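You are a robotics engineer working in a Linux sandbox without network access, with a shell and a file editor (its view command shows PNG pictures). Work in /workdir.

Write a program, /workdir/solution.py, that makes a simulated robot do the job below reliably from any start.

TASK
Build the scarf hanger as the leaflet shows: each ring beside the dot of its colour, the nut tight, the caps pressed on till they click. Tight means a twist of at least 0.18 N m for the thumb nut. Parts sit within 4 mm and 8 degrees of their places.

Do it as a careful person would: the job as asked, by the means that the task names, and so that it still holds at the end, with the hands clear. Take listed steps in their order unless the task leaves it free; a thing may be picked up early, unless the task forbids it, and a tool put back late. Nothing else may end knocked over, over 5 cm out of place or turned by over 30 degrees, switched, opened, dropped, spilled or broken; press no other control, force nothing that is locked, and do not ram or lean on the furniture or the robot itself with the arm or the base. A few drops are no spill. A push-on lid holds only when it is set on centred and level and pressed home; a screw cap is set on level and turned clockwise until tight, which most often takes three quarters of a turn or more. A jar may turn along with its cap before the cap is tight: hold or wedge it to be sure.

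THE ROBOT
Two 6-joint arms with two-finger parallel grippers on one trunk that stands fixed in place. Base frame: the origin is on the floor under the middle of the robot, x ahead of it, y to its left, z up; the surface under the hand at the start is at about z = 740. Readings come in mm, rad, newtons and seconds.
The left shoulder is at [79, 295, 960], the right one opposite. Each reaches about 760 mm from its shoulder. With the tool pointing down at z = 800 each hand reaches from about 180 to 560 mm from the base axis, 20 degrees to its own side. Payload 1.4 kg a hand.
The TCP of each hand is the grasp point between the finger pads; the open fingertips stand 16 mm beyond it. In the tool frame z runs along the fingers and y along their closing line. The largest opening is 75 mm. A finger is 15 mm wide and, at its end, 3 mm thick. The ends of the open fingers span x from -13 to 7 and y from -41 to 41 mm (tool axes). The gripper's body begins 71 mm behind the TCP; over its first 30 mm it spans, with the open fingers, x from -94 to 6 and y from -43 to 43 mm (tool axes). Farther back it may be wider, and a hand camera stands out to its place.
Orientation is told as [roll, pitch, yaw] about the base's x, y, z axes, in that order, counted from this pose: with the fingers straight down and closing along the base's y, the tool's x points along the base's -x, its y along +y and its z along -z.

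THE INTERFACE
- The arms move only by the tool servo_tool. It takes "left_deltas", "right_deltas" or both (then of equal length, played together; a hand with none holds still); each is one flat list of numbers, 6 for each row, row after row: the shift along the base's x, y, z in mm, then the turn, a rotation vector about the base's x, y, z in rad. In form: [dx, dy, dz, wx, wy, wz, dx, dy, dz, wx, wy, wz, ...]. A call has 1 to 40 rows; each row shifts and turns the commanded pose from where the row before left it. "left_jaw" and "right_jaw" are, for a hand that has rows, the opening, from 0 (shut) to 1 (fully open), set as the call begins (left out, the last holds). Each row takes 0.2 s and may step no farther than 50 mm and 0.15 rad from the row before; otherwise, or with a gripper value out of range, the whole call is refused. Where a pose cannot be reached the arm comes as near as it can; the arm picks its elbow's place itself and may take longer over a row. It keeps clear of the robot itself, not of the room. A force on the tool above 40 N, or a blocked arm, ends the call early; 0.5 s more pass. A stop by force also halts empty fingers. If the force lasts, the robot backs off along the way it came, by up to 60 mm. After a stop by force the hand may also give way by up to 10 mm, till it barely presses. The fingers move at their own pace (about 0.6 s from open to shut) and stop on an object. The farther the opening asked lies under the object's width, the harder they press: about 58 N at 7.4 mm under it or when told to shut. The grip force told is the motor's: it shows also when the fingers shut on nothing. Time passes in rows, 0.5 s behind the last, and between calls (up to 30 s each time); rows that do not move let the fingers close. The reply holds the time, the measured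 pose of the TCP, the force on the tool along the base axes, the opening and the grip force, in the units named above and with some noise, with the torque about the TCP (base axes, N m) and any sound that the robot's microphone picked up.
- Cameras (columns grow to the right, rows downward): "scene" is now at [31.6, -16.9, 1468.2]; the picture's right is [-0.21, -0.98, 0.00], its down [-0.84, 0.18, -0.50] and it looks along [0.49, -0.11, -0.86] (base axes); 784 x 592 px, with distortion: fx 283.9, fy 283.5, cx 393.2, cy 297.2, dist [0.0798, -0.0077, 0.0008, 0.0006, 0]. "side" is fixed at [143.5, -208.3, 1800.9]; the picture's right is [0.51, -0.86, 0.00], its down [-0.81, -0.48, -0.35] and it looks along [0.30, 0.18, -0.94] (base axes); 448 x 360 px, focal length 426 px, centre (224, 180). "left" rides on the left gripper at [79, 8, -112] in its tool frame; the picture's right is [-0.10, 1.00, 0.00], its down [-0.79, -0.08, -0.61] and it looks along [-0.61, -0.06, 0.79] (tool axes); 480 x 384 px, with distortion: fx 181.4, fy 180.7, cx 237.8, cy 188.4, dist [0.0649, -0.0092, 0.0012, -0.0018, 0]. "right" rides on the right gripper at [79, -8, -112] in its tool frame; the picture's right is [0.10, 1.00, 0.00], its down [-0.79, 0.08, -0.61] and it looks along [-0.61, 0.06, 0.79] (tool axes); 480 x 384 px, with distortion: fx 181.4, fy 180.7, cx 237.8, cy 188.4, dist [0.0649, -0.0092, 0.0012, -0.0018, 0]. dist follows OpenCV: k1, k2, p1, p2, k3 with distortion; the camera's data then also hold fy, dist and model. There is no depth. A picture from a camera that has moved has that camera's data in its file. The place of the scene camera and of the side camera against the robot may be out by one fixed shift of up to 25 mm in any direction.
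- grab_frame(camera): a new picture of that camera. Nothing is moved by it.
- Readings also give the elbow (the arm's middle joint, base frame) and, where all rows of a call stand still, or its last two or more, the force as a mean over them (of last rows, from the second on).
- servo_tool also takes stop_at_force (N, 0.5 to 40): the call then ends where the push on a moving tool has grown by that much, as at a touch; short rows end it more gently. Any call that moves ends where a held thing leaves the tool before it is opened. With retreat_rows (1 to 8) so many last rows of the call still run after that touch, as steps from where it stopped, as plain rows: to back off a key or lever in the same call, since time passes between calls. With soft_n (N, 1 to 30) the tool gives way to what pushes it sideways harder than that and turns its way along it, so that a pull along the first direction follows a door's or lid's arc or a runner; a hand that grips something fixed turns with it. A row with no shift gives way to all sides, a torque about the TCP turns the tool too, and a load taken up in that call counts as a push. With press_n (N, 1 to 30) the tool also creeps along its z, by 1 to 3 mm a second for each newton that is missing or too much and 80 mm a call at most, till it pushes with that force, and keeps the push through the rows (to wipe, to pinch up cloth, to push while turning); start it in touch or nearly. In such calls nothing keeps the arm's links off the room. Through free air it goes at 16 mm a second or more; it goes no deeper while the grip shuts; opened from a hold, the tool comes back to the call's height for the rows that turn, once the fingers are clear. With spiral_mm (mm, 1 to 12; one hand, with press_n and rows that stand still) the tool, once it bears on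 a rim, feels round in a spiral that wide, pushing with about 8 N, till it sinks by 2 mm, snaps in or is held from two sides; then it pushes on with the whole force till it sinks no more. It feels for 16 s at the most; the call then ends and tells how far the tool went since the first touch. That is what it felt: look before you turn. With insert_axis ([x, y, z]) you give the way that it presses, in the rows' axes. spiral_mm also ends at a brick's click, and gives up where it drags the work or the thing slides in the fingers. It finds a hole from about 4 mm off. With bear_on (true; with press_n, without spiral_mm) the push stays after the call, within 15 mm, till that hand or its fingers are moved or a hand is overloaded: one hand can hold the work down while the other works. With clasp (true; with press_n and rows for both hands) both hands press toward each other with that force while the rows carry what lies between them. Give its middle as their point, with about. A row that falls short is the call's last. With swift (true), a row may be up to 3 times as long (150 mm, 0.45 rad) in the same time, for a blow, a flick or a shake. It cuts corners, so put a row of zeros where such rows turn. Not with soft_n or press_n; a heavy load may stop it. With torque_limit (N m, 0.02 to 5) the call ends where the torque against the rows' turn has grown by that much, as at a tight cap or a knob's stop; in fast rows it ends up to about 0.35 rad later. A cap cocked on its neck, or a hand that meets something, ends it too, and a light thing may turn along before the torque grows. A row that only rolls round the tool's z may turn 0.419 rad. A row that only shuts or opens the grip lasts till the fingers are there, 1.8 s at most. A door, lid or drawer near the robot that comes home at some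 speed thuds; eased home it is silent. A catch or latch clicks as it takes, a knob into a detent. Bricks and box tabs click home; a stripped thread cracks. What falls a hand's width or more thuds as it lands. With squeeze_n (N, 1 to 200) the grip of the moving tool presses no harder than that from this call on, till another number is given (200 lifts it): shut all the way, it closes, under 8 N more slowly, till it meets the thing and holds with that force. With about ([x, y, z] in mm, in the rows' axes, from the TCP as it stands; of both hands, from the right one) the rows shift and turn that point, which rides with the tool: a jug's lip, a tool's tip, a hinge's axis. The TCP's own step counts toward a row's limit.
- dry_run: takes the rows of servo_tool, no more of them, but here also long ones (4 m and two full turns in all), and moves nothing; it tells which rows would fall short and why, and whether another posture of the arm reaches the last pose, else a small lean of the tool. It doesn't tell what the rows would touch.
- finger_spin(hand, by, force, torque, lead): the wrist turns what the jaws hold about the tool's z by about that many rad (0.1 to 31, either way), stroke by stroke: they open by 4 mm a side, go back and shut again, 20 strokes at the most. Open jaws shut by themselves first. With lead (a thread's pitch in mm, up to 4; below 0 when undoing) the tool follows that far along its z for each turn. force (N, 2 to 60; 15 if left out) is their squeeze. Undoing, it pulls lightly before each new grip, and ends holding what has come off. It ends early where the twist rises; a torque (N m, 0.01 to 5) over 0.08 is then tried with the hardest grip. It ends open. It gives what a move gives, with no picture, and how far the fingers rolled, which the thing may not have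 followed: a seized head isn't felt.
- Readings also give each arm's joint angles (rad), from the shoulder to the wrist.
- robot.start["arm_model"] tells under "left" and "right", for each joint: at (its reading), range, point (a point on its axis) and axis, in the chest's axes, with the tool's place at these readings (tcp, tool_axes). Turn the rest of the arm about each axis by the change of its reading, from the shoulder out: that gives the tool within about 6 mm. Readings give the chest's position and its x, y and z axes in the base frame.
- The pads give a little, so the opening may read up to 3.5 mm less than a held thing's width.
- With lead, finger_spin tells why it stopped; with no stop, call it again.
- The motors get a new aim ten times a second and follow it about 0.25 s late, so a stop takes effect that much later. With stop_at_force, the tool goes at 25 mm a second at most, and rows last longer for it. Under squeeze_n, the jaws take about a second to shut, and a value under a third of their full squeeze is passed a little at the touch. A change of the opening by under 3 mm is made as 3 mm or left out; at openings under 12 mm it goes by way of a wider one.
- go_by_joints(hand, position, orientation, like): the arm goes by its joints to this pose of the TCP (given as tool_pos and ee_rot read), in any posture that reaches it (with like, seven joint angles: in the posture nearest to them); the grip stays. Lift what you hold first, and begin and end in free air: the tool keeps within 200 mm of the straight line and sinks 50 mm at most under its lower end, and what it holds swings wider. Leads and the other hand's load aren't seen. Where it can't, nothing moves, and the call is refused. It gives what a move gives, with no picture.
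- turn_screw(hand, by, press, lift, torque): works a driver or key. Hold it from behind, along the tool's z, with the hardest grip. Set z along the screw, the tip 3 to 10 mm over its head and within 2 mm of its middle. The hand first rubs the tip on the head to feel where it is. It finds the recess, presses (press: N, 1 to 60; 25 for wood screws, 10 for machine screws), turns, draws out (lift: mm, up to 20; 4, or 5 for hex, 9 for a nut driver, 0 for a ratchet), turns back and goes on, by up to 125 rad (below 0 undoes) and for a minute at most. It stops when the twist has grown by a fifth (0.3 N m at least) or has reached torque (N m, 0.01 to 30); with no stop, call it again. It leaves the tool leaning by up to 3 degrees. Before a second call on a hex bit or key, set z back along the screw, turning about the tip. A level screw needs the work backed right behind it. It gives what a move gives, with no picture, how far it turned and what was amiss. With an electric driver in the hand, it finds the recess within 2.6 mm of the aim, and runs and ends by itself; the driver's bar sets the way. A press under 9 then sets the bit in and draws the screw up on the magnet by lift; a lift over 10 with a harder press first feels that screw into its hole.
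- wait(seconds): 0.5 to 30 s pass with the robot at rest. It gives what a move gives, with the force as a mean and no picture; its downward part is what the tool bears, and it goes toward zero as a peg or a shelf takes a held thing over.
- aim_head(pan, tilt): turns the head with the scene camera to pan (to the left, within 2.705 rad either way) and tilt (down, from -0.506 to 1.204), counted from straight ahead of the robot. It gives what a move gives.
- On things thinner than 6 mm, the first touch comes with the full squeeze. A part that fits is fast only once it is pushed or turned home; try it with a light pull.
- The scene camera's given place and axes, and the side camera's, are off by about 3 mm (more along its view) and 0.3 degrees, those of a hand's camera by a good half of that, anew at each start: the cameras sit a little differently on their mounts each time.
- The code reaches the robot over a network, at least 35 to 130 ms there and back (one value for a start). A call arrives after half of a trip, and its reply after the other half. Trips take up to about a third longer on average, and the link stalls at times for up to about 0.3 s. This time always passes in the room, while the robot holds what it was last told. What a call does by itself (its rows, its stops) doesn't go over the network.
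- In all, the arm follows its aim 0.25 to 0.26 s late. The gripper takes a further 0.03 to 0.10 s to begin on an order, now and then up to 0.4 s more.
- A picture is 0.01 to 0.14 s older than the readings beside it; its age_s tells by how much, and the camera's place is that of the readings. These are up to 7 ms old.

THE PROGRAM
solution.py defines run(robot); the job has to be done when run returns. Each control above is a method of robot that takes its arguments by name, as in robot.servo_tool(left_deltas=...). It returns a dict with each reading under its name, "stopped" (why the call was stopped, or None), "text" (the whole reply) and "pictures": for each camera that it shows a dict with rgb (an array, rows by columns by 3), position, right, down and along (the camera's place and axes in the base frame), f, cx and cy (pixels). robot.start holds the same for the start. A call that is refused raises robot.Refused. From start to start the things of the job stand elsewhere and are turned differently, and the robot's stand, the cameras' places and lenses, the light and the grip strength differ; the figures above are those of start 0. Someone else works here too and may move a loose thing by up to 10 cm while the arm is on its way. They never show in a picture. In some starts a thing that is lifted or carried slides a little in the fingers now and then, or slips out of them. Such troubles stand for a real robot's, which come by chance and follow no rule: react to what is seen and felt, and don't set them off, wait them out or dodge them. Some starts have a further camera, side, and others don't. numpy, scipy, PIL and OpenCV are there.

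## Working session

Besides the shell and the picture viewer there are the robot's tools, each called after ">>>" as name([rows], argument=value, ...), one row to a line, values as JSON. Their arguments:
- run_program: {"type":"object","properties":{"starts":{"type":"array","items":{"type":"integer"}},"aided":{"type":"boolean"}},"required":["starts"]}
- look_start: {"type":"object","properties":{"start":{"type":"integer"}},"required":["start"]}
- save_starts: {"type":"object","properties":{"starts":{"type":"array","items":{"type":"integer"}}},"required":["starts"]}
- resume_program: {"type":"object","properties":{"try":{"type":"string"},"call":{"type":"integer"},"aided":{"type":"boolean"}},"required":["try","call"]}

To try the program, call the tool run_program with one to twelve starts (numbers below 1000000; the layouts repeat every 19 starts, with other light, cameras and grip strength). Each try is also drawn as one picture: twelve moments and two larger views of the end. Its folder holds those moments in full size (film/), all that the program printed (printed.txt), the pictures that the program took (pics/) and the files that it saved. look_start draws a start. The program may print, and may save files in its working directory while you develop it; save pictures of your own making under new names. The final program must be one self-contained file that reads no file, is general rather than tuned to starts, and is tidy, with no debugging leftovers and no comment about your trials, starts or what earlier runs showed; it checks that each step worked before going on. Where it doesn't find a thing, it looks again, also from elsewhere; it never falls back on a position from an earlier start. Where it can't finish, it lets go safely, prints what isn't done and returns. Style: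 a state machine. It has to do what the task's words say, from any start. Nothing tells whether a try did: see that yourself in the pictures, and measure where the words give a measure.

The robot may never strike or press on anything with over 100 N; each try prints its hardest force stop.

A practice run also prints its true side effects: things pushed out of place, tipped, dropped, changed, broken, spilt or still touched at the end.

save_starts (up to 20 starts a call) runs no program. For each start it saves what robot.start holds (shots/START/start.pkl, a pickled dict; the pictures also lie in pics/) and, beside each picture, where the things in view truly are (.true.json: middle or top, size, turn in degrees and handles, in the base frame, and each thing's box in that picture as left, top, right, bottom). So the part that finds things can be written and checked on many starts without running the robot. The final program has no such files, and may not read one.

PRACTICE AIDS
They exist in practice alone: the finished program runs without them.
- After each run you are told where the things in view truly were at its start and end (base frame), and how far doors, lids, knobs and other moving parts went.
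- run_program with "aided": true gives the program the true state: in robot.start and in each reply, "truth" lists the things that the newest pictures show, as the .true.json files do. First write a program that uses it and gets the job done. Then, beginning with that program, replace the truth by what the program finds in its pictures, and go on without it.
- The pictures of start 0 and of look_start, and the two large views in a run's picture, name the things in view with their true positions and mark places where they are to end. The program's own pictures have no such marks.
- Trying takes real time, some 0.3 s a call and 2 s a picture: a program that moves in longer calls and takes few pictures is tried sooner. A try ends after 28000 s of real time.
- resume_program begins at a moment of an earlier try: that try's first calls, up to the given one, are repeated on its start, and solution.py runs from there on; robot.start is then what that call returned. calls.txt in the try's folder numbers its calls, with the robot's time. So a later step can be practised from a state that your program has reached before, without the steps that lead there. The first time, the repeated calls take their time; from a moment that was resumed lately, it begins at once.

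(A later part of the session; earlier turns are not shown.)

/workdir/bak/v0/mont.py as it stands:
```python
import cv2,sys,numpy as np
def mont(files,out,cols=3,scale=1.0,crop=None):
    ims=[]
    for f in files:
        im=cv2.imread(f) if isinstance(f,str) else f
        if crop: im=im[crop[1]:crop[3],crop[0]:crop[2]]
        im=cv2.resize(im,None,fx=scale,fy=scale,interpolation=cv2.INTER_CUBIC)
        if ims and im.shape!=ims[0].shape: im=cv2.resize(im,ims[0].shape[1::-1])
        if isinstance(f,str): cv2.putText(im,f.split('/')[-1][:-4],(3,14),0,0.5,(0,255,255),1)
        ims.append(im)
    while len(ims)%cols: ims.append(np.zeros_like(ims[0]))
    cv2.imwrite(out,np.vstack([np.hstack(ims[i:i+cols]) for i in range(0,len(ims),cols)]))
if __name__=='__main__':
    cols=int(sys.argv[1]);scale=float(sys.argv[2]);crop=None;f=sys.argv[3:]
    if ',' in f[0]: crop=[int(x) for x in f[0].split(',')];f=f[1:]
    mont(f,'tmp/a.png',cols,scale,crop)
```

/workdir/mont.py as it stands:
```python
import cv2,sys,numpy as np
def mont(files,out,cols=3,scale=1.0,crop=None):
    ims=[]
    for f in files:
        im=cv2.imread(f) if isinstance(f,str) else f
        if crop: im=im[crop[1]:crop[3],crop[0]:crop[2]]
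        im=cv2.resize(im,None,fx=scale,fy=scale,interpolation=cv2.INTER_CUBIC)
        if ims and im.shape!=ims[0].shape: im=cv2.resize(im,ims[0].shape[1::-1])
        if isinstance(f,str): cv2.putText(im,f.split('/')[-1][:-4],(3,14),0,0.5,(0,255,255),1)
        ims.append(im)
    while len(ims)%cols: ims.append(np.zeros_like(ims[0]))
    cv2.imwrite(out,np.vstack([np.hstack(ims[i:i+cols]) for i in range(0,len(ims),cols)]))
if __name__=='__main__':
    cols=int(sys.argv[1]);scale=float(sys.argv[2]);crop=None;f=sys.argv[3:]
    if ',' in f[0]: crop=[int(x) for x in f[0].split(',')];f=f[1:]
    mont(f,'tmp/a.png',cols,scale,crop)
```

View /workdir/tmp/a.png

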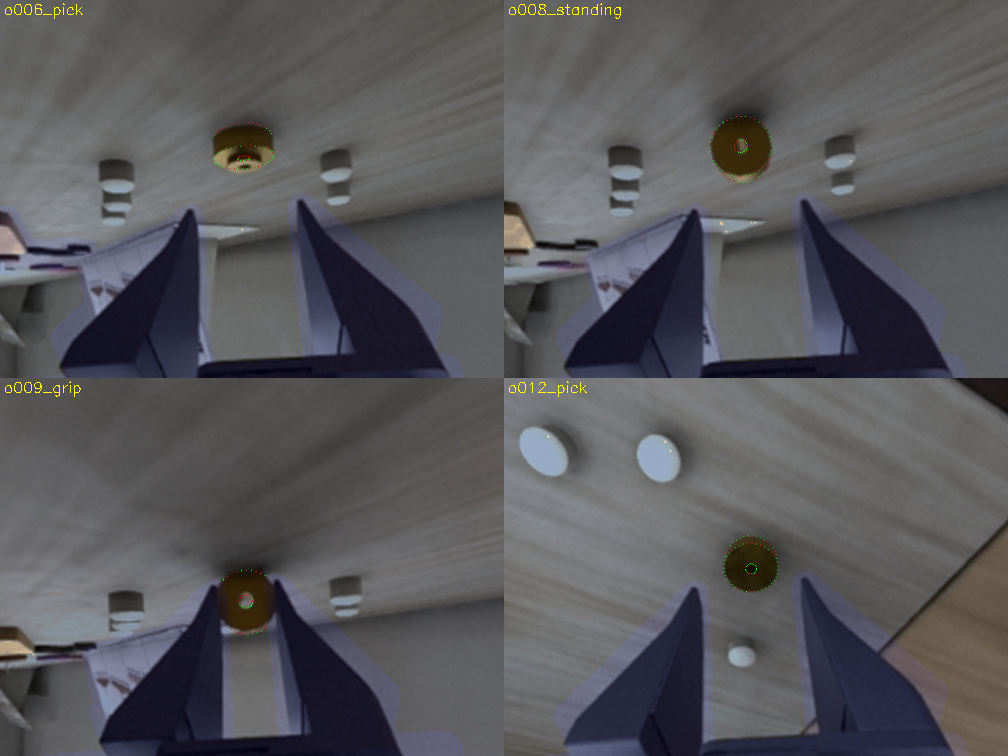

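>>> run_program(starts=[0,3,6,8,11,13,15,18], aided=true)

```text
start 0: the program ran to its end; ended at 506 s after 210 calls; force stops 0; side effects: none; picture: runs/041_start0/film.png
truly, at the start (base frame, mm): hanger bar middle [427.0, -65.0, 755.0], turned -92.0 degrees; hanger ring middle [535.0, -438.0, 746.0], turned -109.0 degrees; hanger ring middle [620.0, -326.0, 746.0], turned -138.0 degrees; hanger ring middle [355.0, -356.0, 746.0], turned 175.0 degrees; hanger ring middle [386.0, -476.0, 746.0], turned -160.0 degrees; hanger ring middle [503.0, -322.0, 746.0], turned -73.0 degrees; hanger hook middle [526.0, 339.0, 746.0], turned -13.0 degrees; clamp disc middle [627.0, 311.0, 744.0], turned 93.0 degrees; thumb nut middle [647.0, 221.0, 746.0], turned -97.0 degrees; ring cap middle [432.0, 214.0, 747.0], turned -59.0 degrees; ring cap middle [372.0, 210.0, 747.0], turned 65.0 degrees; ring cap middle [358.0, 253.0, 747.0], turned -59.0 degrees; ring cap middle [406.0, 255.0, 747.0], turned 57.0 degrees; ring cap middle [371.0, 328.0, 747.0], turned -154.0 degrees; lip balm middle [290.0, -675.0, 772.0], turned -90.0 degrees; rolled undercap middle [210.0, -675.0, 775.0], turned -90.0 degrees
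truly, at the end (base frame, mm): hanger bar middle [407.0, -97.0, 755.0], turned -90.0 degrees; hanger ring middle [535.0, -438.0, 746.0], turned -109.0 degrees; hanger ring middle [620.0, -326.0, 746.0], turned -138.0 degrees; hanger ring middle [355.0, -356.0, 746.0], turned 175.0 degrees; hanger ring middle [386.0, -476.0, 746.0], turned -160.0 degrees; hanger ring middle [503.0, -322.0, 746.0], turned -73.0 degrees; hanger hook middle [526.0, 339.0, 746.0], turned -13.0 degrees; clamp disc middle [627.0, 311.0, 744.0], turned 93.0 degrees; thumb nut middle [320.0, -24.0, 746.0], turned -104.0 degrees; ring cap middle [432.0, 214.0, 747.0], turned -59.0 degrees; ring cap middle [372.0, 210.0, 747.0], turned 65.0 degrees; ring cap middle [358.0, 253.0, 747.0], turned -59.0 degrees; ring cap middle [406.0, 255.0, 747.0], turned 57.0 degrees; ring cap middle [371.0, 328.0, 747.0], turned -154.0 degrees; red tape gun middle [224.0, 534.0, 769.0], turned 10.0 degrees; rolled undercap middle [210.0, -675.0, 775.0], turned -90.0 degrees
truly, parts that move: brown carton right wall turns from 90 (shut) to 0 (open) degrees: 2 at the start, 2 to 2 on the way, 2 at the end
 -91.89] True 1.00
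== 186 PICK 462s real 288
pick thumb nut n79/0.76 p[331.23 -21.63 744.91] r[0.08 0.12 0.  ] sw-0.07 [ 0.94 -1.34  4.91]
hub 0.18
low [-0.45 -1.35] 2.04 2.92
shut 7.17 26.70
grip n49/0.77 p[-151.75 -292.9   743.05] r[   0.04    0.02 -114.  ] sw-0.14 [1.74 0.04 0.13] 26.70
== 201 MOUNT 486s real 299
WOULD MOUNT after 2 turnings
== 201 FINISH 486s real 299
Not done: thumb nut, hook, clamp disc, pink ring, orange ring, green ring, blue ring, purple ring, cap, cap, cap, cap, cap.
------------------------------------------------------------------------------------------------------------------------------------------------------------------------------------------------------------------------------------------------------------------------------------------------------------------------------------------------------------------------------------------------------------------------------------------------------------------------------------------------------------------------------------------------------------------------------------------------------------------------------------------------------------------------------------------------------------------------------------------------------------------------------------------------------------------------------------------------------------------------------------------------------------------------------------------------------------------------------------------------------------------------------------------------------------------------------------------------------------------------------------------------------------------------------------------------------------------------------------------------------------------------------------------------------------------------------------------------------------------------------------------------------------------------------------------------------------------------------------------------------------------------------------------------------------------------------------------------------------------------------------------------------------------------------------------------------------------------------------------------------------------------------------------------------------------------------------------------------------------------------------------------------------------------------------------------------------------------------------------------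--------------------------------------------------------------------------------

start 3: the program ran to its end; ended at 490 s after 235 calls; force stops 0; side effects: none; picture: runs/041_start3/film.png
truly, at the start (base frame, mm): hanger bar middle [497.0, -48.0, 755.0], turned 113.0 degrees; hanger ring middle [586.0, -444.0, 746.0], turned -151.0 degrees; hanger ring middle [671.0, -344.0, 746.0], turned -98.0 degrees; hanger ring middle [443.0, -344.0, 746.0], turned 2.0 degrees; hanger ring middle [459.0, -489.0, 746.0], turned -123.0 degrees; hanger ring middle [563.0, -303.0, 746.0], turned -89.0 degrees; hanger hook middle [494.0, 357.0, 746.0], turned 6.0 degrees; clamp disc middle [636.0, 277.0, 744.0], turned 119.0 degrees; thumb nut middle [582.0, 246.0, 746.0], turned 92.0 degrees; ring cap middle [405.0, 237.0, 747.0], turned -98.0 degrees; ring cap middle [443.0, 178.0, 747.0], turned 104.0 degrees; ring cap middle [461.0, 252.0, 747.0], turned -88.0 degrees; ring cap middle [388.0, 299.0, 747.0], turned 87.0 degrees; ring cap middle [384.0, 364.0, 747.0], turned 90.0 degrees; rolled undercap middle [260.0, -675.0, 775.0], turned -90.0 degrees; lip balm middle [340.0, -675.0, 772.0], turned -90.0 degrees
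truly, at the end (base frame, mm): hanger bar middle [447.0, -83.0, 755.0], turned 90.0 degrees; hanger ring middle [586.0, -444.0, 746.0], turned -151.0 degrees; hanger ring middle [671.0, -344.0, 746.0], turned -98.0 degrees; hanger ring middle [445.0, -343.0, 746.0], turned 3.0 degrees; hanger ring middle [459.0, -489.0, 746.0], turned -123.0 degrees; hanger ring middle [563.0, -303.0, 746.0], turned -89.0 degrees; hanger hook middle [494.0, 357.0, 746.0], turned 6.0 degrees; clamp disc middle [636.0, 277.0, 744.0], turned 119.0 degrees; thumb nut middle [379.0, -265.0, 746.0], turned 90.0 degrees; ring cap middle [405.0, 237.0, 747.0], turned -98.0 degrees; ring cap middle [443.0, 178.0, 747.0], turned 104.0 degrees; ring cap middle [461.0, 252.0, 747.0], turned -88.0 degrees; ring cap middle [388.0, 299.0, 747.0], turned 87.0 degrees; ring cap middle [384.0, 364.0, 747.0], turned 90.0 degrees; red tape gun middle [274.0, 534.0, 769.0], turned 10.0 degrees; rolled undercap middle [260.0, -675.0, 775.0], turned -90.0 degrees
truly, parts that move: brown carton right wall turns from 90 (shut) to 0 (open) degrees: 2 at the start, 2 to 2 on the way, 2 at the end
.38 -89.4 ] True 1.00
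== 212 PICK 451s real 278
pick thumb nut n70/0.67 p[ 372.91 -270.75  744.34] r[-0.02 -0.01 -0.  ] sw-0.22 [ 2.15 -1.22  4.34]
hub 0.38
low [-0.3  -0.77] 2.48 0.49
shut 3.60 26.50
grip n54/0.83 p[439.73 143.87 740.66] r[-0.07 -0.03 54.22] sw-0.07 [0.05 0.04 0.16] 26.50
== 225 MOUNT 472s real 288
WOULD MOUNT after 2 turnings
== 225 FINISH 472s real 288
Not done: thumb nut, hook, clamp disc, pink ring, orange ring, green ring, blue ring, purple ring, cap, cap, cap, cap, cap.
---------------------------------------------------------------------------------------------------------------------------------------------------------------------------------------------------------------------------------------------------------------------------------------------------------------------------------------------------------------------------------------------------------------------------------------------------------------------------------------------------------------------------------------------------------------------------------------------------------------------------------------------------------------------------------------------------------------------------------------------------------------------------------------------------------------------------------------------------------------------------------------------------------------------------------------------------------------------------------------------------------------------------------------------------------------------------------------------------------------------------------------------------------------------------------------------------------------------------------------------------------------------------------------------------------------------------------------------------------------------------------------------------------------------------------------------------------------------------------------------------------------------------------------------------------------------------------------------------------------------------------------------------------------------------------------------------------------------------------------------------------------------------------------------------------------------------------------------------------------------------------------------------------------------------------------------------------------------------------------------------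-----------------------------------------------------------------------------

start 6: the program ran to its end; ended at 541 s after 253 calls; force stops 0; side effects: none; picture: runs/041_start6/film.png
truly, at the start (base frame, mm): hanger bar middle [542.0, -105.0, 755.0], turned -90.0 degrees; hanger ring middle [622.0, -582.0, 746.0], turned -96.0 degrees; hanger ring middle [718.0, -441.0, 746.0], turned 103.0 degrees; hanger ring middle [478.0, -392.0, 746.0], turned -78.0 degrees; hanger ring middle [572.0, -480.0, 746.0], turned 179.0 degrees; hanger ring middle [594.0, -365.0, 746.0], turned -107.0 degrees; hanger hook middle [604.0, 340.0, 746.0], turned 143.0 degrees; clamp disc middle [445.0, 234.0, 744.0], turned 39.0 degrees; thumb nut middle [611.0, 175.0, 746.0], turned 134.0 degrees; ring cap middle [461.0, 70.0, 747.0], turned 106.0 degrees; ring cap middle [622.0, 78.0, 747.0], turned 49.0 degrees; ring cap middle [437.0, 132.0, 747.0], turned -70.0 degrees; ring cap middle [533.0, 234.0, 747.0], turned 33.0 degrees; ring cap middle [505.0, 325.0, 747.0], turned -58.0 degrees; red tape gun middle [324.0, 484.0, 769.0], turned 10.0 degrees; brown carton right wall middle [290.0, 710.0, 744.0], turned to 2.0 degrees (shut 90.0, open 0.0)
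truly, at the end (base frame, mm): hanger bar middle [504.0, -171.0, 755.0], turned -90.0 degrees; hanger ring middle [622.0, -582.0, 746.0], turned -96.0 degrees; hanger ring middle [718.0, -441.0, 746.0], turned 103.0 degrees; hanger ring middle [488.0, -440.0, 746.0], turned -33.0 degrees; hanger ring middle [572.0, -480.0, 746.0], turned 179.0 degrees; hanger ring middle [594.0, -365.0, 746.0], turned -107.0 degrees; hanger hook middle [604.0, 340.0, 746.0], turned 143.0 degrees; clamp disc middle [445.0, 234.0, 744.0], turned 39.0 degrees; thumb nut middle [433.0, 18.0, 746.0], turned -164.0 degrees; ring cap middle [461.0, 70.0, 747.0], turned 106.0 degrees; ring cap middle [622.0, 78.0, 747.0], turned 49.0 degrees; ring cap middle [437.0, 132.0, 747.0], turned -70.0 degrees; ring cap middle [536.0, 234.0, 747.0], turned 33.0 degrees; ring cap middle [500.0, 328.0, 747.0], turned -58.0 degrees; red tape gun middle [324.0, 484.0, 769.0], turned 10.0 degrees; perfume roller middle [230.0, -725.0, 774.0], turned -90.0 degrees
truly, parts that move: brown carton right wall turns from 90 (shut) to 0 (open) degrees: 2 at the start, 2 to 2 on the way, 2 at the end; brown carton right bottom flap turns from 90 (shut) to 0 (open) degrees: -0 at the start, -0 to -0 on the way, -0 at the end
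24 -169.41] True 1.00
== 229 PICK 495s real 301
pick thumb nut n95/0.91 p[434.21  21.24 743.53] r[-0.07  0.11 -0.  ] sw-0.08 [-1.7   1.53  3.53]
hub 0.32
low [-0.71 -1.21] 1.69 1.95
shut 4.84 25.10
grip n46/0.72 p[237.93 362.91 742.1 ] r[-0.07 -0.04 53.99] sw-0.09 [-0.97  0.03  0.15] 25.10
== 244 MOUNT 520s real 312
WOULD MOUNT after 2 turnings
== 244 FINISH 520s real 312
Not done: thumb nut, hook, clamp disc, pink ring, orange ring, green ring, blue ring, purple ring, cap, cap, cap, cap, cap.
-----------------------------------------------------------------------------------------------------------------------------------------------------------------------------------------------------------------------------------------------------------------------------------------------------------------------------------------------------------------------------------------------------------------------------------------------------------------------------------------------------------------------------------------------------------------------------------------------------------------------------------------------------------------------------------------------------------------------------------------------------------------------------------------------------------------------------------------------------------------------------------------------------------------------------------------------------------------------------------------------------------------------------------------------------------------------------------------------------------------------------------------------------------------------------------------------------------------------------------------------------------------------------------------------------------------------------------------------------------------------------------------------------------------------------------------------------------------------------------------------------------------------------------------------------------------------------------------------------------------------------------------------------------------------------------------------------------------------------------------------------------------------------------------------------------------------------------------------------------------------------------------------------------------------------------------------------------------------------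---------------------------------------------------------------------------------------------------

start 8: the program ran to its end; ended at 396 s after 179 calls; force stops 0; side effects: none; picture: runs/041_start8/film.png
truly, at the start (base frame, mm): hanger bar middle [449.0, 6.0, 755.0], turned 94.0 degrees; hanger ring middle [525.0, -459.0, 746.0], turned -126.0 degrees; hanger ring middle [620.0, -332.0, 746.0], turned -174.0 degrees; hanger ring middle [398.0, -277.0, 746.0], turned -94.0 degrees; hanger ring middle [400.0, -434.0, 746.0], turned -149.0 degrees; hanger ring middle [507.0, -290.0, 746.0], turned -80.0 degrees; hanger hook middle [570.0, 365.0, 746.0], turned 129.0 degrees; clamp disc middle [539.0, -9.0, 744.0], turned 20.0 degrees; thumb nut middle [483.0, 251.0, 746.0], turned -88.0 degrees; ring cap middle [443.0, 236.0, 747.0], turned -10.0 degrees; ring cap middle [332.0, 219.0, 747.0], turned 14.0 degrees; ring cap middle [359.0, 366.0, 747.0], turned -162.0 degrees; ring cap middle [480.0, 336.0, 747.0], turned -101.0 degrees; ring cap middle [447.0, 415.0, 747.0], turned -175.0 degrees; red tape gun middle [224.0, 584.0, 769.0], turned 10.0 degrees; lip balm middle [290.0, -625.0, 772.0], turned -90.0 degrees
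truly, at the end (base frame, mm): hanger bar middle [411.0, 6.0, 755.0], turned 92.0 degrees; hanger ring middle [525.0, -459.0, 746.0], turned -126.0 degrees; hanger ring middle [620.0, -332.0, 746.0], turned -174.0 degrees; hanger ring middle [398.0, -277.0, 746.0], turned -94.0 degrees; hanger ring middle [400.0, -434.0, 746.0], turned -149.0 degrees; hanger ring middle [507.0, -290.0, 746.0], turned -80.0 degrees; hanger hook middle [570.0, 365.0, 746.0], turned 129.0 degrees; clamp disc middle [539.0, -9.0, 744.0], turned 20.0 degrees; thumb nut middle [442.0, 303.0, 746.0], turned -89.0 degrees; ring cap middle [443.0, 236.0, 747.0], turned -10.0 degrees; ring cap middle [332.0, 219.0, 747.0], turned 14.0 degrees; ring cap middle [359.0, 366.0, 747.0], turned -162.0 degrees; ring cap middle [480.0, 336.0, 747.0], turned -101.0 degrees; ring cap middle [447.0, 415.0, 747.0], turned -175.0 degrees; red tape gun middle [224.0, 584.0, 769.0], turned 10.0 degrees; rolled undercap middle [210.0, -625.0, 775.0], turned -90.0 degrees
2] [400.38  10.1 ] True 1.00
== 156 PICK 357s real 230
pick thumb nut n76/0.73 p[444.07 310.13 740.16] r[0.02 0.08 0.  ] sw-0.01 [-0.99  2.11  0.16]
hub 0.58
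low [0.21 0.06] 1.75 -0.00
shut 2.64 26.40
grip n43/0.68 p[408.9  355.35 740.04] r[ 0.01 -0.    6.08] sw-0.04 [0.1  0.01 0.04] 26.40
== 170 MOUNT 378s real 240
WOULD MOUNT after 2 turnings
== 170 FINISH 378s real 240
Not done: thumb nut, hook, clamp disc, pink ring, orange ring, green ring, blue ring, purple ring, cap, cap, cap, cap, cap.
--------------------------------------------------------------------------------------------------------------------------------------------------------------------------------------------------------------------------------------------------------------------------------------------------------------------------------------------------------------------------------------------------------------------------------------------------------------------------------------------------------------------------------------------------------------------------------------------------------------------------------------------------------------------------------------------------------------------------------------------------------------------------------------------------------------------------------------------------------------------------------------------------------------------------------------------------------------------------------------------------------------------------------------------------------------------------------------------------------------------------------------------------------------------------------------------------------------------------------------------------------------------------------------------------------------------------------------------------------------------------------------------------------------------------------------------------------------------------------------------------------------------------------------------------------------------------------------------------------------------------------------------------------------------------------------------------------------------------------------------------------------------------------------------------------------------------------------------------------------------------------------------------------------------------------------------------------------------------------------------------------------------------------------------------------------------------------

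start 11: the program ran to its end; ended at 421 s after 185 calls; force stops 0; side effects: none; picture: runs/041_start11/film.png
truly, at the start (base frame, mm): hanger bar middle [462.0, -103.0, 755.0], turned -86.0 degrees; hanger ring middle [536.0, -505.0, 746.0], turned -29.0 degrees; hanger ring middle [659.0, -427.0, 746.0], turned 3.0 degrees; hanger ring middle [426.0, -400.0, 746.0], turned 169.0 degrees; hanger ring middle [415.0, -514.0, 746.0], turned 99.0 degrees; hanger ring middle [555.0, -378.0, 746.0], turned -77.0 degrees; hanger hook middle [643.0, 276.0, 746.0], turned -179.0 degrees; clamp disc middle [570.0, 315.0, 744.0], turned 54.0 degrees; thumb nut middle [548.0, 66.0, 746.0], turned -14.0 degrees; ring cap middle [473.0, 177.0, 747.0], turned 88.0 degrees; ring cap middle [521.0, 158.0, 747.0], turned -148.0 degrees; ring cap middle [459.0, 128.0, 747.0], turned -175.0 degrees; ring cap middle [502.0, 253.0, 747.0], turned -118.0 degrees; ring cap middle [403.0, 307.0, 747.0], turned -164.0 degrees; leaflet middle [677.0, -57.0, 888.0], turned -93.0 degrees; red tape gun middle [274.0, 484.0, 769.0], turned 10.0 degrees
truly, at the end (base frame, mm): hanger bar middle [463.0, -103.0, 755.0], turned -86.0 degrees; hanger ring middle [536.0, -505.0, 746.0], turned -29.0 degrees; hanger ring middle [659.0, -427.0, 746.0], turned 3.0 degrees; hanger ring middle [426.0, -400.0, 746.0], turned 169.0 degrees; hanger ring middle [415.0, -514.0, 746.0], turned 99.0 degrees; hanger ring middle [555.0, -378.0, 746.0], turned -77.0 degrees; hanger hook middle [643.0, 276.0, 746.0], turned -179.0 degrees; clamp disc middle [570.0, 315.0, 744.0], turned 54.0 degrees; thumb nut middle [388.0, -28.0, 746.0], turned -37.0 degrees; ring cap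 middle [473.0, 177.0, 747.0], turned 88.0 degrees; ring cap middle [521.0, 158.0, 747.0], turned -148.0 degrees; ring cap middle [459.0, 128.0, 747.0], turned -175.0 degrees; ring cap middle [502.0, 253.0, 747.0], turned -118.0 degrees; ring cap middle [403.0, 307.0, 747.0], turned -164.0 degrees; red tape gun middle [274.0, 484.0, 769.0], turned 10.0 degrees; brown carton right wall middle [240.0, 710.0, 744.0], turned to 2.0 degrees (shut 90.0, open 0.0)
truly, parts that move: brown carton right bottom flap turns from 90 (shut) to 0 (open) degrees: -0 at the start, -0 to -0 on the way, -0 at the end; brown carton right wall turns from 90 (shut) to 0 (open) degrees: 2 at the start, 2 to 2 on the way, 2 at the end
5.85] True 1.02
== 162 PICK 378s real 241
pick thumb nut n82/0.79 p[387.97 -41.01 742.98] r[ 0.   -0.06 -0.  ] sw-0.10 [-1.42  0.13  2.98]
hub 0.33
low [-1.84 -1.18] 1.60 0.91
shut 2.92 26.40
grip n55/0.87 p[ 357.98 -159.89  741.05] r[  0.04  -0.04 -17.91] sw-0.05 [ 0.43 -0.07  0.13] 26.40
== 176 MOUNT 401s real 252
WOULD MOUNT after 2 turnings
== 176 FINISH 401s real 252
Not done: thumb nut, hook, clamp disc, pink ring, orange ring, green ring, blue ring, purple ring, cap, cap, cap, cap, cap.
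--------------------------------------------------------------------------------------------------------------------------------------------------------------------------------------------------------------------------------------------------------------------------------------------------------------------------------------------------------------------------------------------------------------------------------------------------------------------------------------------------------------------------------------------------------------------------------------------------------------------------------------------------------------------------------------------------------------------------------------------------------------------------------------------------------------------------------------------------------------------------------------------------------------------------------------------------------------------------------------------------------------------------------------------------------------------------------------------------------------------------------------------------------------------------------------------------------------------------------------------------------------------------------------------------------------------------------------------------------------------------------------------------------------------------------------------------------------------------------------------------------------------------------------------------------------------------------------------------------------------------------------------------------------------------------------------------------------------------------------------------------------------------------------------------------------------------------------------------------------------------------------------------------------------------------------------------------------------------------------------------------------------------------------------------------------------------------

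start 13: the program ran to its end; ended at 462 s after 212 calls; force stops 0; side effects: none; picture: runs/041_start13/film.png
truly, at the start (base frame, mm): hanger bar middle [452.0, -1.0, 755.0], turned -94.0 degrees; hanger ring middle [660.0, -363.0, 746.0], turned 95.0 degrees; hanger ring middle [676.0, -270.0, 746.0], turned -98.0 degrees; hanger ring middle [404.0, -306.0, 746.0], turned 3.0 degrees; hanger ring middle [476.0, -417.0, 746.0], turned 168.0 degrees; hanger ring middle [551.0, -280.0, 746.0], turned -29.0 degrees; hanger hook middle [494.0, 373.0, 746.0], turned -133.0 degrees; clamp disc middle [632.0, 248.0, 744.0], turned 172.0 degrees; thumb nut middle [537.0, 192.0, 746.0], turned -93.0 degrees; ring cap middle [372.0, 140.0, 747.0], turned 131.0 degrees; ring cap middle [482.0, 257.0, 747.0], turned 80.0 degrees; ring cap middle [386.0, 268.0, 747.0], turned 62.0 degrees; ring cap middle [531.0, 146.0, 747.0], turned -133.0 degrees; ring cap middle [407.0, 384.0, 747.0], turned 121.0 degrees; rolled undercap middle [260.0, -625.0, 775.0], turned -90.0 degrees; lip balm middle [340.0, -625.0, 772.0], turned -90.0 degrees
truly, at the end (base frame, mm): hanger bar middle [451.0, -69.0, 755.0], turned -90.0 degrees; hanger ring middle [660.0, -363.0, 746.0], turned 95.0 degrees; hanger ring middle [676.0, -270.0, 746.0], turned -98.0 degrees; hanger ring middle [442.0, -325.0, 746.0], turned 62.0 degrees; hanger ring middle [476.0, -417.0, 746.0], turned 168.0 degrees; hanger ring middle [551.0, -280.0, 746.0], turned -29.0 degrees; hanger hook middle [494.0, 373.0, 746.0], turned -133.0 degrees; clamp disc middle [632.0, 248.0, 744.0], turned 172.0 degrees; thumb nut middle [381.0, 46.0, 746.0], turned -95.0 degrees; ring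 cap middle [372.0, 140.0, 747.0], turned 131.0 degrees; ring cap middle [482.0, 257.0, 747.0], turned 80.0 degrees; ring cap middle [386.0, 268.0, 747.0], turned 62.0 degrees; ring cap middle [531.0, 146.0, 747.0], turned -133.0 degrees; ring cap middle [407.0, 384.0, 747.0], turned 121.0 degrees; red tape gun middle [274.0, 584.0, 769.0], turned 10.0 degrees; rolled undercap middle [260.0, -625.0, 775.0], turned -90.0 degrees
.76 -77.48] True 1.00
== 190 PICK 419s real 261
pick thumb nut n77/0.74 p[381.87  41.73 744.14] r[-0.05 -0.02  0.  ] sw-0.11 [-2.17  2.44  4.14]
hub 0.84
low [-1.25 -3.66] 1.45 1.81
shut 3.25 26.50
grip n52/0.81 p[256.05 283.27 742.  ] r[-0.04 -0.05 42.07] sw-0.11 [-0.66 -0.02  0.14] 26.50
== 204 MOUNT 443s real 272
WOULD MOUNT after 2 turnings
== 204 FINISH 443s real 272
Not done: thumb nut, hook, clamp disc, pink ring, orange ring, green ring, blue ring, purple ring, cap, cap, cap, cap, cap.
-----------------------------------------------------------------------------------------------------------------------------------------------------------------------------------------------------------------------------------------------------------------------------------------------------------------------------------------------------------------------------------------------------------------------------------------------------------------------------------------------------------------------------------------------------------------------------------------------------------------------------------------------------------------------------------------------------------------------------------------------------------------------------------------------------------------------------------------------------------------------------------------------------------------------------------------------------------------------------------------------------------------------------------------------------------------------------------------------------------------------------------------------------------------------------------------------------------------------------------------------------------------------------------------------------------------------------------------------------------------------------------------------------------------------------------------------------------------------------------------------------------------------------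---------------------------------------------------------------------------------------------------------------------------------------------------------------------------------------------------------------------------------------------------------------------------------------------------------------------------------------------------------------------------------------------------------------------------------------------------------------------------------------------------------------------------------------------------

start 15: the program ran to its end; ended at 509 s after 226 calls; force stops 0; side effects: none; picture: runs/041_start15/film.png
truly, at the start (base frame, mm): hanger bar middle [352.0, 31.0, 755.0], turned 92.0 degrees; hanger ring middle [470.0, -335.0, 746.0], turned -84.0 degrees; hanger ring middle [581.0, -372.0, 746.0], turned -43.0 degrees; hanger ring middle [355.0, -267.0, 746.0], turned -131.0 degrees; hanger ring middle [427.0, -429.0, 746.0], turned -65.0 degrees; hanger ring middle [490.0, -197.0, 746.0], turned 175.0 degrees; hanger hook middle [580.0, 346.0, 746.0], turned 19.0 degrees; clamp disc middle [672.0, 301.0, 744.0], turned 20.0 degrees; thumb nut middle [522.0, 202.0, 746.0], turned -70.0 degrees; ring cap middle [427.0, 205.0, 747.0], turned 121.0 degrees; ring cap middle [380.0, 282.0, 747.0], turned -56.0 degrees; ring cap middle [426.0, 254.0, 747.0], turned 137.0 degrees; ring cap middle [369.0, 339.0, 747.0], turned 28.0 degrees; ring cap middle [472.0, 311.0, 747.0], turned -179.0 degrees; leaflet middle [639.0, 15.0, 888.0], turned -90.0 degrees; red tape gun middle [224.0, 584.0, 769.0], turned 10.0 degrees
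truly, at the end (base frame, mm): hanger bar middle [421.0, -39.0, 755.0], turned 91.0 degrees; hanger ring middle [470.0, -335.0, 746.0], turned -84.0 degrees; hanger ring middle [581.0, -372.0, 746.0], turned -43.0 degrees; hanger ring middle [355.0, -267.0, 746.0], turned -131.0 degrees; hanger ring middle [427.0, -429.0, 746.0], turned -65.0 degrees; hanger ring middle [514.0, -264.0, 746.0], turned 92.0 degrees; hanger hook middle [580.0, 346.0, 746.0], turned 19.0 degrees; clamp disc middle [672.0, 301.0, 744.0], turned 20.0 degrees; thumb nut middle [353.0, 142.0, 746.0], turned 12.0 degrees; ring cap middle [443.0, 221.0, 747.0], turned 121.0 degrees; ring cap middle [380.0, 282.0, 747.0], turned -56.0 degrees; ring cap middle [426.0, 254.0, 747.0], turned 137.0 degrees; ring cap middle [369.0, 339.0, 747.0], turned 28.0 degrees; ring cap middle [472.0, 311.0, 747.0], turned -179.0 degrees; rolled undercap middle [210.0, -625.0, 775.0], turned -90.0 degrees; red tape gun middle [224.0, 584.0, 769.0], turned 10.0 degrees
truly, parts that move: brown carton right top flap turns from 90 (shut) to 0 (open) degrees: -0 at the start, -0 to -0 on the way, -0 at the end
 -30.02] True 1.00
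== 204 PICK 467s real 285
pick thumb nut n83/0.80 p[350.67 149.86 741.75] r[ 0.05 -0.01 -0.  ] sw-0.03 [-1.41 -0.68  1.75]
hub 0.41
low [-1.11  0.22] 2.99 0.77
shut 4.13 25.90
grip n47/0.76 p[ 363.08 -120.43  740.94] r[  0.05  -0.05 -41.84] sw-0.13 [1.39 0.09 0.15] 25.90
== 218 MOUNT 491s real 295
WOULD MOUNT after 2 turnings
== 218 FINISH 491s real 295
Not done: thumb nut, hook, clamp disc, pink ring, orange ring, green ring, blue ring, purple ring, cap, cap, cap, cap, cap.
------------------------------------------------------------------------------------------------------------------------------------------------------------------------------------------------------------------------------------------------------------------------------------------------------------------------------------------------------------------------------------------------------------------------------------------------------------------------------------------------------------------------------------------------------------------------------------------------------------------------------------------------------------------------------------------------------------------------------------------------------------------------------------------------------------------------------------------------------------------------------------------------------------------------------------------------------------------------------------------------------------------------------------------------------------------------------------------------------------------------------------------------------------------------------------------------------------------------------------------------------------------------------------------------------------------------------------------------------------------------------------------------------------------------------------------------------------------------------------------------------------------------------------------------------------------------------------------------------------------------------------------------------------------------------------------------------------------------------------------------------------------------------------------------------------------------------------------------------------------------------------------------------------------------------------------------------------------------------------------------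--------------------------------------------------------------------------------

start 18: the program ran to its end; ended at 439 s after 182 calls; force stops 0; side effects: none; picture: runs/041_start18/film.png
truly, at the start (base frame, mm): hanger bar middle [495.0, -172.0, 755.0], turned 116.0 degrees; hanger ring middle [672.0, -556.0, 746.0], turned -78.0 degrees; hanger ring middle [644.0, -458.0, 746.0], turned -5.0 degrees; hanger ring middle [423.0, -436.0, 746.0], turned 160.0 degrees; hanger ring middle [416.0, -542.0, 746.0], turned 111.0 degrees; hanger ring middle [547.0, -454.0, 746.0], turned -86.0 degrees; hanger hook middle [565.0, 233.0, 746.0], turned 37.0 degrees; clamp disc middle [690.0, 244.0, 744.0], turned 6.0 degrees; thumb nut middle [546.0, 125.0, 746.0], turned 20.0 degrees; ring cap middle [406.0, 131.0, 747.0], turned -138.0 degrees; ring cap middle [467.0, 124.0, 747.0], turned 127.0 degrees; ring cap middle [468.0, 231.0, 747.0], turned -57.0 degrees; ring cap middle [444.0, 182.0, 747.0], turned 25.0 degrees; ring cap middle [409.0, 277.0, 747.0], turned -42.0 degrees; red tape gun middle [274.0, 434.0, 769.0], turned 10.0 degrees; brown carton right wall middle [240.0, 660.0, 744.0], turned to 2.0 degrees (shut 90.0, open 0.0)
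truly, at the end (base frame, mm): hanger bar middle [472.0, -212.0, 755.0], turned 90.0 degrees; hanger ring middle [672.0, -556.0, 746.0], turned -78.0 degrees; hanger ring middle [644.0, -458.0, 746.0], turned -5.0 degrees; hanger ring middle [423.0, -436.0, 746.0], turned 160.0 degrees; hanger ring middle [416.0, -542.0, 746.0], turned 111.0 degrees; hanger ring middle [547.0, -454.0, 746.0], turned -86.0 degrees; hanger hook middle [565.0, 233.0, 746.0], turned 37.0 degrees; clamp disc middle [690.0, 244.0, 744.0], turned 6.0 degrees; thumb nut middle [443.0, -56.0, 746.0], turned 26.0 degrees; ring cap middle [406.0, 131.0, 747.0], turned -138.0 degrees; ring cap middle [467.0, 124.0, 747.0], turned 127.0 degrees; ring cap middle [468.0, 231.0, 747.0], turned -57.0 degrees; ring cap middle [444.0, 182.0, 747.0], turned 25.0 degrees; ring cap middle [409.0, 277.0, 747.0], turned -42.0 degrees; red tape gun middle [274.0, 434.0, 769.0], turned 10.0 degrees; brown carton right wall middle [240.0, 660.0, 744.0], turned to 2.0 degrees (shut 90.0, open 0.0)
truly, parts that move: brown carton right wall turns from 90 (shut) to 0 (open) degrees: 2 at the start, 2 to 2 on the way, 2 at the end
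33 -198.71] True 1.45
== 161 PICK 399s real 247
pick thumb nut n68/0.87 p[452.96 -39.76 742.11] r[ 0.04 -0.05 -0.  ] sw-0.07 [-7.02 24.48  2.11]
hub -0.10
low [-0.18 -0.69] 2.03 0.20
shut 2.29 26.80
grip n51/0.78 p[443.84 100.95 740.34] r[-0.01 -0.12 17.89] sw0.06 [-0.48 -0.12  0.14] 26.80
== 173 MOUNT 420s real 257
WOULD MOUNT after 1 turnings
== 173 FINISH 420s real 257
Not done: thumb nut, hook, clamp disc, pink ring, orange ring, green ring, blue ring, purple ring, cap, cap, cap, cap, cap.
-----------------------------------------------------------------------------------------------------------------------------------------------------------------------------------------------------------------------------------------------------------------------------------------------------------------------------------------------------------------------------------------------------------------------------------------------------------------------------------------------------------------------------------------------------------------------------------------------------------------------------------------------------------------------------------------------------------------------------------------------------------------------------------------------------------------------------------------------------------------------------------------------------------------------------------------------------------------------------------------------------------------------------------------------------------------------------------------------------------------------------------------------------------------------------------------------------------------------------------------------------------------------------------------------------------------------------------------------------------------------------------------------------------------------------------------------------------------------------------------------------------------------------------------------------------------------------------------------------------------------------------------------------------------------------------------------------------------------------------------------------------------------------------------------------------------------------------------------------------------------------------------------------------------------------------------------------------------------------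---------------------------------------------------------------------------------------------------
```

```bash
cd /workdir; for d in runs/041_start*; do echo "## $d"; grep "^Trying\|^hub\|^standing\|^TURNED\|TEXT" $d/printed.txt | cut -c1-150 | sed 's/ p\[.*sw/ /' | tr '\n' ';'; echo; done; grep -n "HOP\|^pick\|^shut\|^Trying\|== .*TURN\|^low" runs/041_start18/printed.txt | cut -c1-140 | tail -24;  grep -n "HOP\|^pick\|^Trying\|== .*TURN" runs/041_start15/printed.txt | cut -c1-140 | tail -24
```

```text
## runs/041_start0
standing n51/0.49 0.12 [ 0.19 -1.57  0.41 -0.01  0.01  0.01];TURNED 1;hub 3.41;standing n75/0.72 -0.20 [ 3.33  4.67  1.47  0.01 -0.01  0.01];TURNED 2;hub 0.18;
## runs/041_start11
standing n67/0.64 0.09 [ 3.13 -4.71 -1.05  0.   -0.    0.02];TURNED 1;hub 4.15;standing n65/0.62 -0.17 [ 0.79  1.98  0.09  0.01 -0.   -0.02];TURNED 2;Trying to take a part: the thumb nut is not where it was.;hub 0.02;hub 0.33;
## runs/041_start13
standing n58/0.56 -0.08 [-0.31 -4.26 -1.31 -0.01  0.    0.  ];TURNED 1;hub 3.71;standing n57/0.55 -0.17 [ 2.44  3.95 -0.83  0.   -0.    0.04];TURNED 2;hub 0.47;hub 0.84;
## runs/041_start15
standing n63/0.61 0.37 [ 3.98  4.76 -0.94 -0.01  0.01  0.04];TURNED 1;hub 3.47;standing n71/0.68 -0.07 [ 4.52  3.48  0.31 -0.01  0.   -0.06];TURNED 2;hub 0.41;
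## runs/041_start18
standing n61/0.59 0.00 [ 4.27 -2.03  0.68 -0.01 -0.01  0.02];TURNED 1;hub 3.53;standing n29/0.28 -0.33 [ 5.1  -3.3   3.76  0.02  0.02  0.01];Trying to turn the nut right way up: the nut does not stand on its rim.;hub -0.10;
## runs/041_start3
standing n66/0.63 0.49 [ 3.62 -2.43  0.01 -0.01 -0.   -0.  ];TURNED 1;hub 3.43;standing n74/0.71 -0.39 [-4.07  7.54  1.85  0.01  0.   -0.03];TURNED 2;hub 0.38;
## runs/041_start6
standing n68/0.65 0.27 [ 7.92  0.44 -0.64  0.01 -0.01 -0.  ];TURNED 1;hub 2.49;standing n76/0.73 -0.13 [ 5.39  3.77 -0.18  0.    0.   -0.07];TURNED 2;hub 0.13;hub 0.32;
## runs/041_start8
standing n52/0.50 -0.06 [ 2.44 -4.48 -0.23  0.02  0.01 -0.02];TURNED 1;hub 3.95;standing n61/0.59 -0.06 [ 2.53 -0.96 -1.2   0.02  0.01  0.01];TURNED 2;hub 0.58;
25:low [ 0.31 -1.07] 1.58 0.40
26:shut 2.03 53.60
33:HOP thumb nut left [ 0.    0.   -0.52 28.  ] 16.00 [555.34 138.91] [427.44  -5.97] False 2.24
35:pick thumb nut n89/0.86 p[552.26 141.29 741.84] r[-0.01  0.09  0.  ] sw-0.12 [-3.08  2.38  1.84]
36:low [-0.36 -0.45] 3.55 -0.52
37:shut 3.15 26.40
47:HOP thumb nut right [ 0.    0.   -0.73 28.  ] 47.00 [429.33  -7.91] [429.33  -7.91] False 0
49:pick thumb nut n49/0.68 p[430.17  -7.5  741.13] r[-0.03 -0.19 -0.  ] sw-0.12 [0.84 0.42 1.13]
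50:low [-0.51 -1.77] 1.76 2.06
51:shut 4.27 24.80
53:== 103 TURN_OVER 248s real 167
55:shut 5.33 25.20
65:HOP thumb nut right [ 0.    0.   -0.73 28.  ] 0.00 [436.6  -22.89] [ 467.26 -195.64] True 1.00
67:pick thumb nut n65/0.62 p[435.49 -20.58 737.97] r[-0.07  0.05 -0.  ] sw-0.08 [-1.11  2.31 -2.03]
70:HOP thumb nut right [ 0.    0.   -0.73 28.  ] 47.00 [435.49 -20.58] [435.49 -20.58] False 0
72:pick thumb nut n39/0.53 p[440.06 -23.58 736.42] r[ 0.01  0.02 -0.  ] sw0.10 [ 4.56 -3.   -3.58]
73:low [-0.02 -1.61] 2.33 1.95
74:shut 3.90 24.80
76:== 147 TURN_OVER 355s real 223
79:Trying to turn the nut right way up: the nut does not stand on its rim.
88:HOP thumb nut right [ 0.    0.   -0.31 28.  ] 8.00 [459.98 -64.24] [ 464.33 -198.71] True 1.45
90:pick thumb nut n68/0.87 p[452.96 -39.76 742.11] r[ 0.04 -0.05 -0.  ] sw-0.07 [-7.02 24.48  2.11]
92:low [-0.18 -0.69] 2.03 0.20
93:shut 2.29 26.80
25:HOP cap left [ 0.    0.   -1.57 17.  ] 0.00 [424.72 214.5 ] [438.87 231.19] False 1.04
27:pick cap n55/0.86 p[423.79 215.63 739.56] r[ 0.03 -0.   -0.  ] sw-0.04 [-0.94  1.12 -0.44]
35:HOP purple ring right [  0.   -43.5   -1.99  57.8 ] 8.00 [ 485.04 -217.23] [ 480.41 -255.81] False 1.14
37:pick purple ring n89/0.71 p[ 485.45 -217.81  738.17] r[  0.13   0.01 175.39] sw-0.11 [ 0.4  -0.58 -1.83]
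53:HOP thumb nut left [ 0.    0.    4.08 28.  ] 0.00 [518.63 210.91] [345.99 243.34] False 1.96
55:pick thumb nut n55/0.53 p[519.89 214.21 741.66] r[-0.01  0.03 -0.  ] sw-0.16 [1.26 3.3  1.66]
63:HOP thumb nut left [ 0.    0.    0.94 28.  ] 47.00 [345.65 241.78] [345.65 241.78] False 0
65:pick thumb nut n82/0.79 p[346.33 243.69 741.02] r[ 0.3  -0.12 -0.  ] sw-0.01 [0.68 1.92 1.02]
69:== 142 TURN_OVER 330s real 208
77:HOP thumb nut left [ 0.    0.    0.73 28.  ] 0.00 [348.71 256.23] [400.72 -29.96] True 1.00
79:pick thumb nut n71/0.68 p[353.87 160.5  737.96] r[-0.05 -0.06  0.  ] sw-0.00 [  5.16 -95.73  -2.04]
82:HOP thumb nut left [ 0.   0.   4.5 28. ] 47.00 [353.87 160.5 ] [353.87 160.5 ] False 0
84:pick thumb nut n62/0.60 p[353.78 153.49 735.26] r[0.05 0.01 0.  ] sw0.23 [-0.09 -7.02 -4.74]
88:== 181 TURN_OVER 415s real 253
96:HOP thumb nut left [ 0.    0.    0.73 28.  ] 0.00 [352.08 150.54] [400.71 -30.02] True 1.00
98:pick thumb nut n83/0.80 p[350.67 149.86 741.75] r[ 0.05 -0.01 -0.  ] sw-0.03 [-1.41 -0.68  1.75]
```

```bash
cd /workdir; d=runs/041_start18; f=$(ls $d/*standing.jpg | tail -1); p=$(ls $d/*pick.jpg | tail -2); python3 mont.py 3 0.8 200,60,760,520 $f $p; sed -n 76,92p $d/printed.txt | cut -c1-150
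```

```text
== 147 TURN_OVER 355s real 223
standing n29/0.28 p[448.12 -34.29 757.26] r[ -1.33 -88.49 -40.55] sw-0.33 [ 5.1  -3.3   3.76  0.02  0.02  0.01]
EXC 
Trying to turn the nut right way up: the nut does not stand on its rim.
== 155 RECOVER 374s real 234
== 155 SURVEY 374s real 234
survey n199/0.69 p[ 482.23 -198.73  739.5 ] r[-0.37 -0.33 90.35] sw-0.09 ['ho', 'cl', 'pi', 'or', 'gr', 'bl', 'pu', 'ca', 'ca', 'ca', 'ca', 'ca']
== 157 PLAN 383s real 239
== 157 SEARCH 383s real 239
perched n34/0.33 p[ 647.53 -407.57  748.87] r[-2.95  9.27 -0.26] sw-0.23 [0.34, 0.16, 0.14]
search [ 536.65 -276.81   69.22    0.32    0.08] 1
== 161 PLAN 399s real 247
HOP thumb nut right [ 0.    0.   -0.31 28.  ] 8.00 [459.98 -64.24] [ 464.33 -198.71] True 1.45
== 161 PICK 399s real 247
pick thumb nut n68/0.87 p[452.96 -39.76 742.11] r[ 0.04 -0.05 -0.  ] sw-0.07 [-7.02 24.48  2.11]
hub -0.10
low [-0.18 -0.69] 2.03 0.20
```

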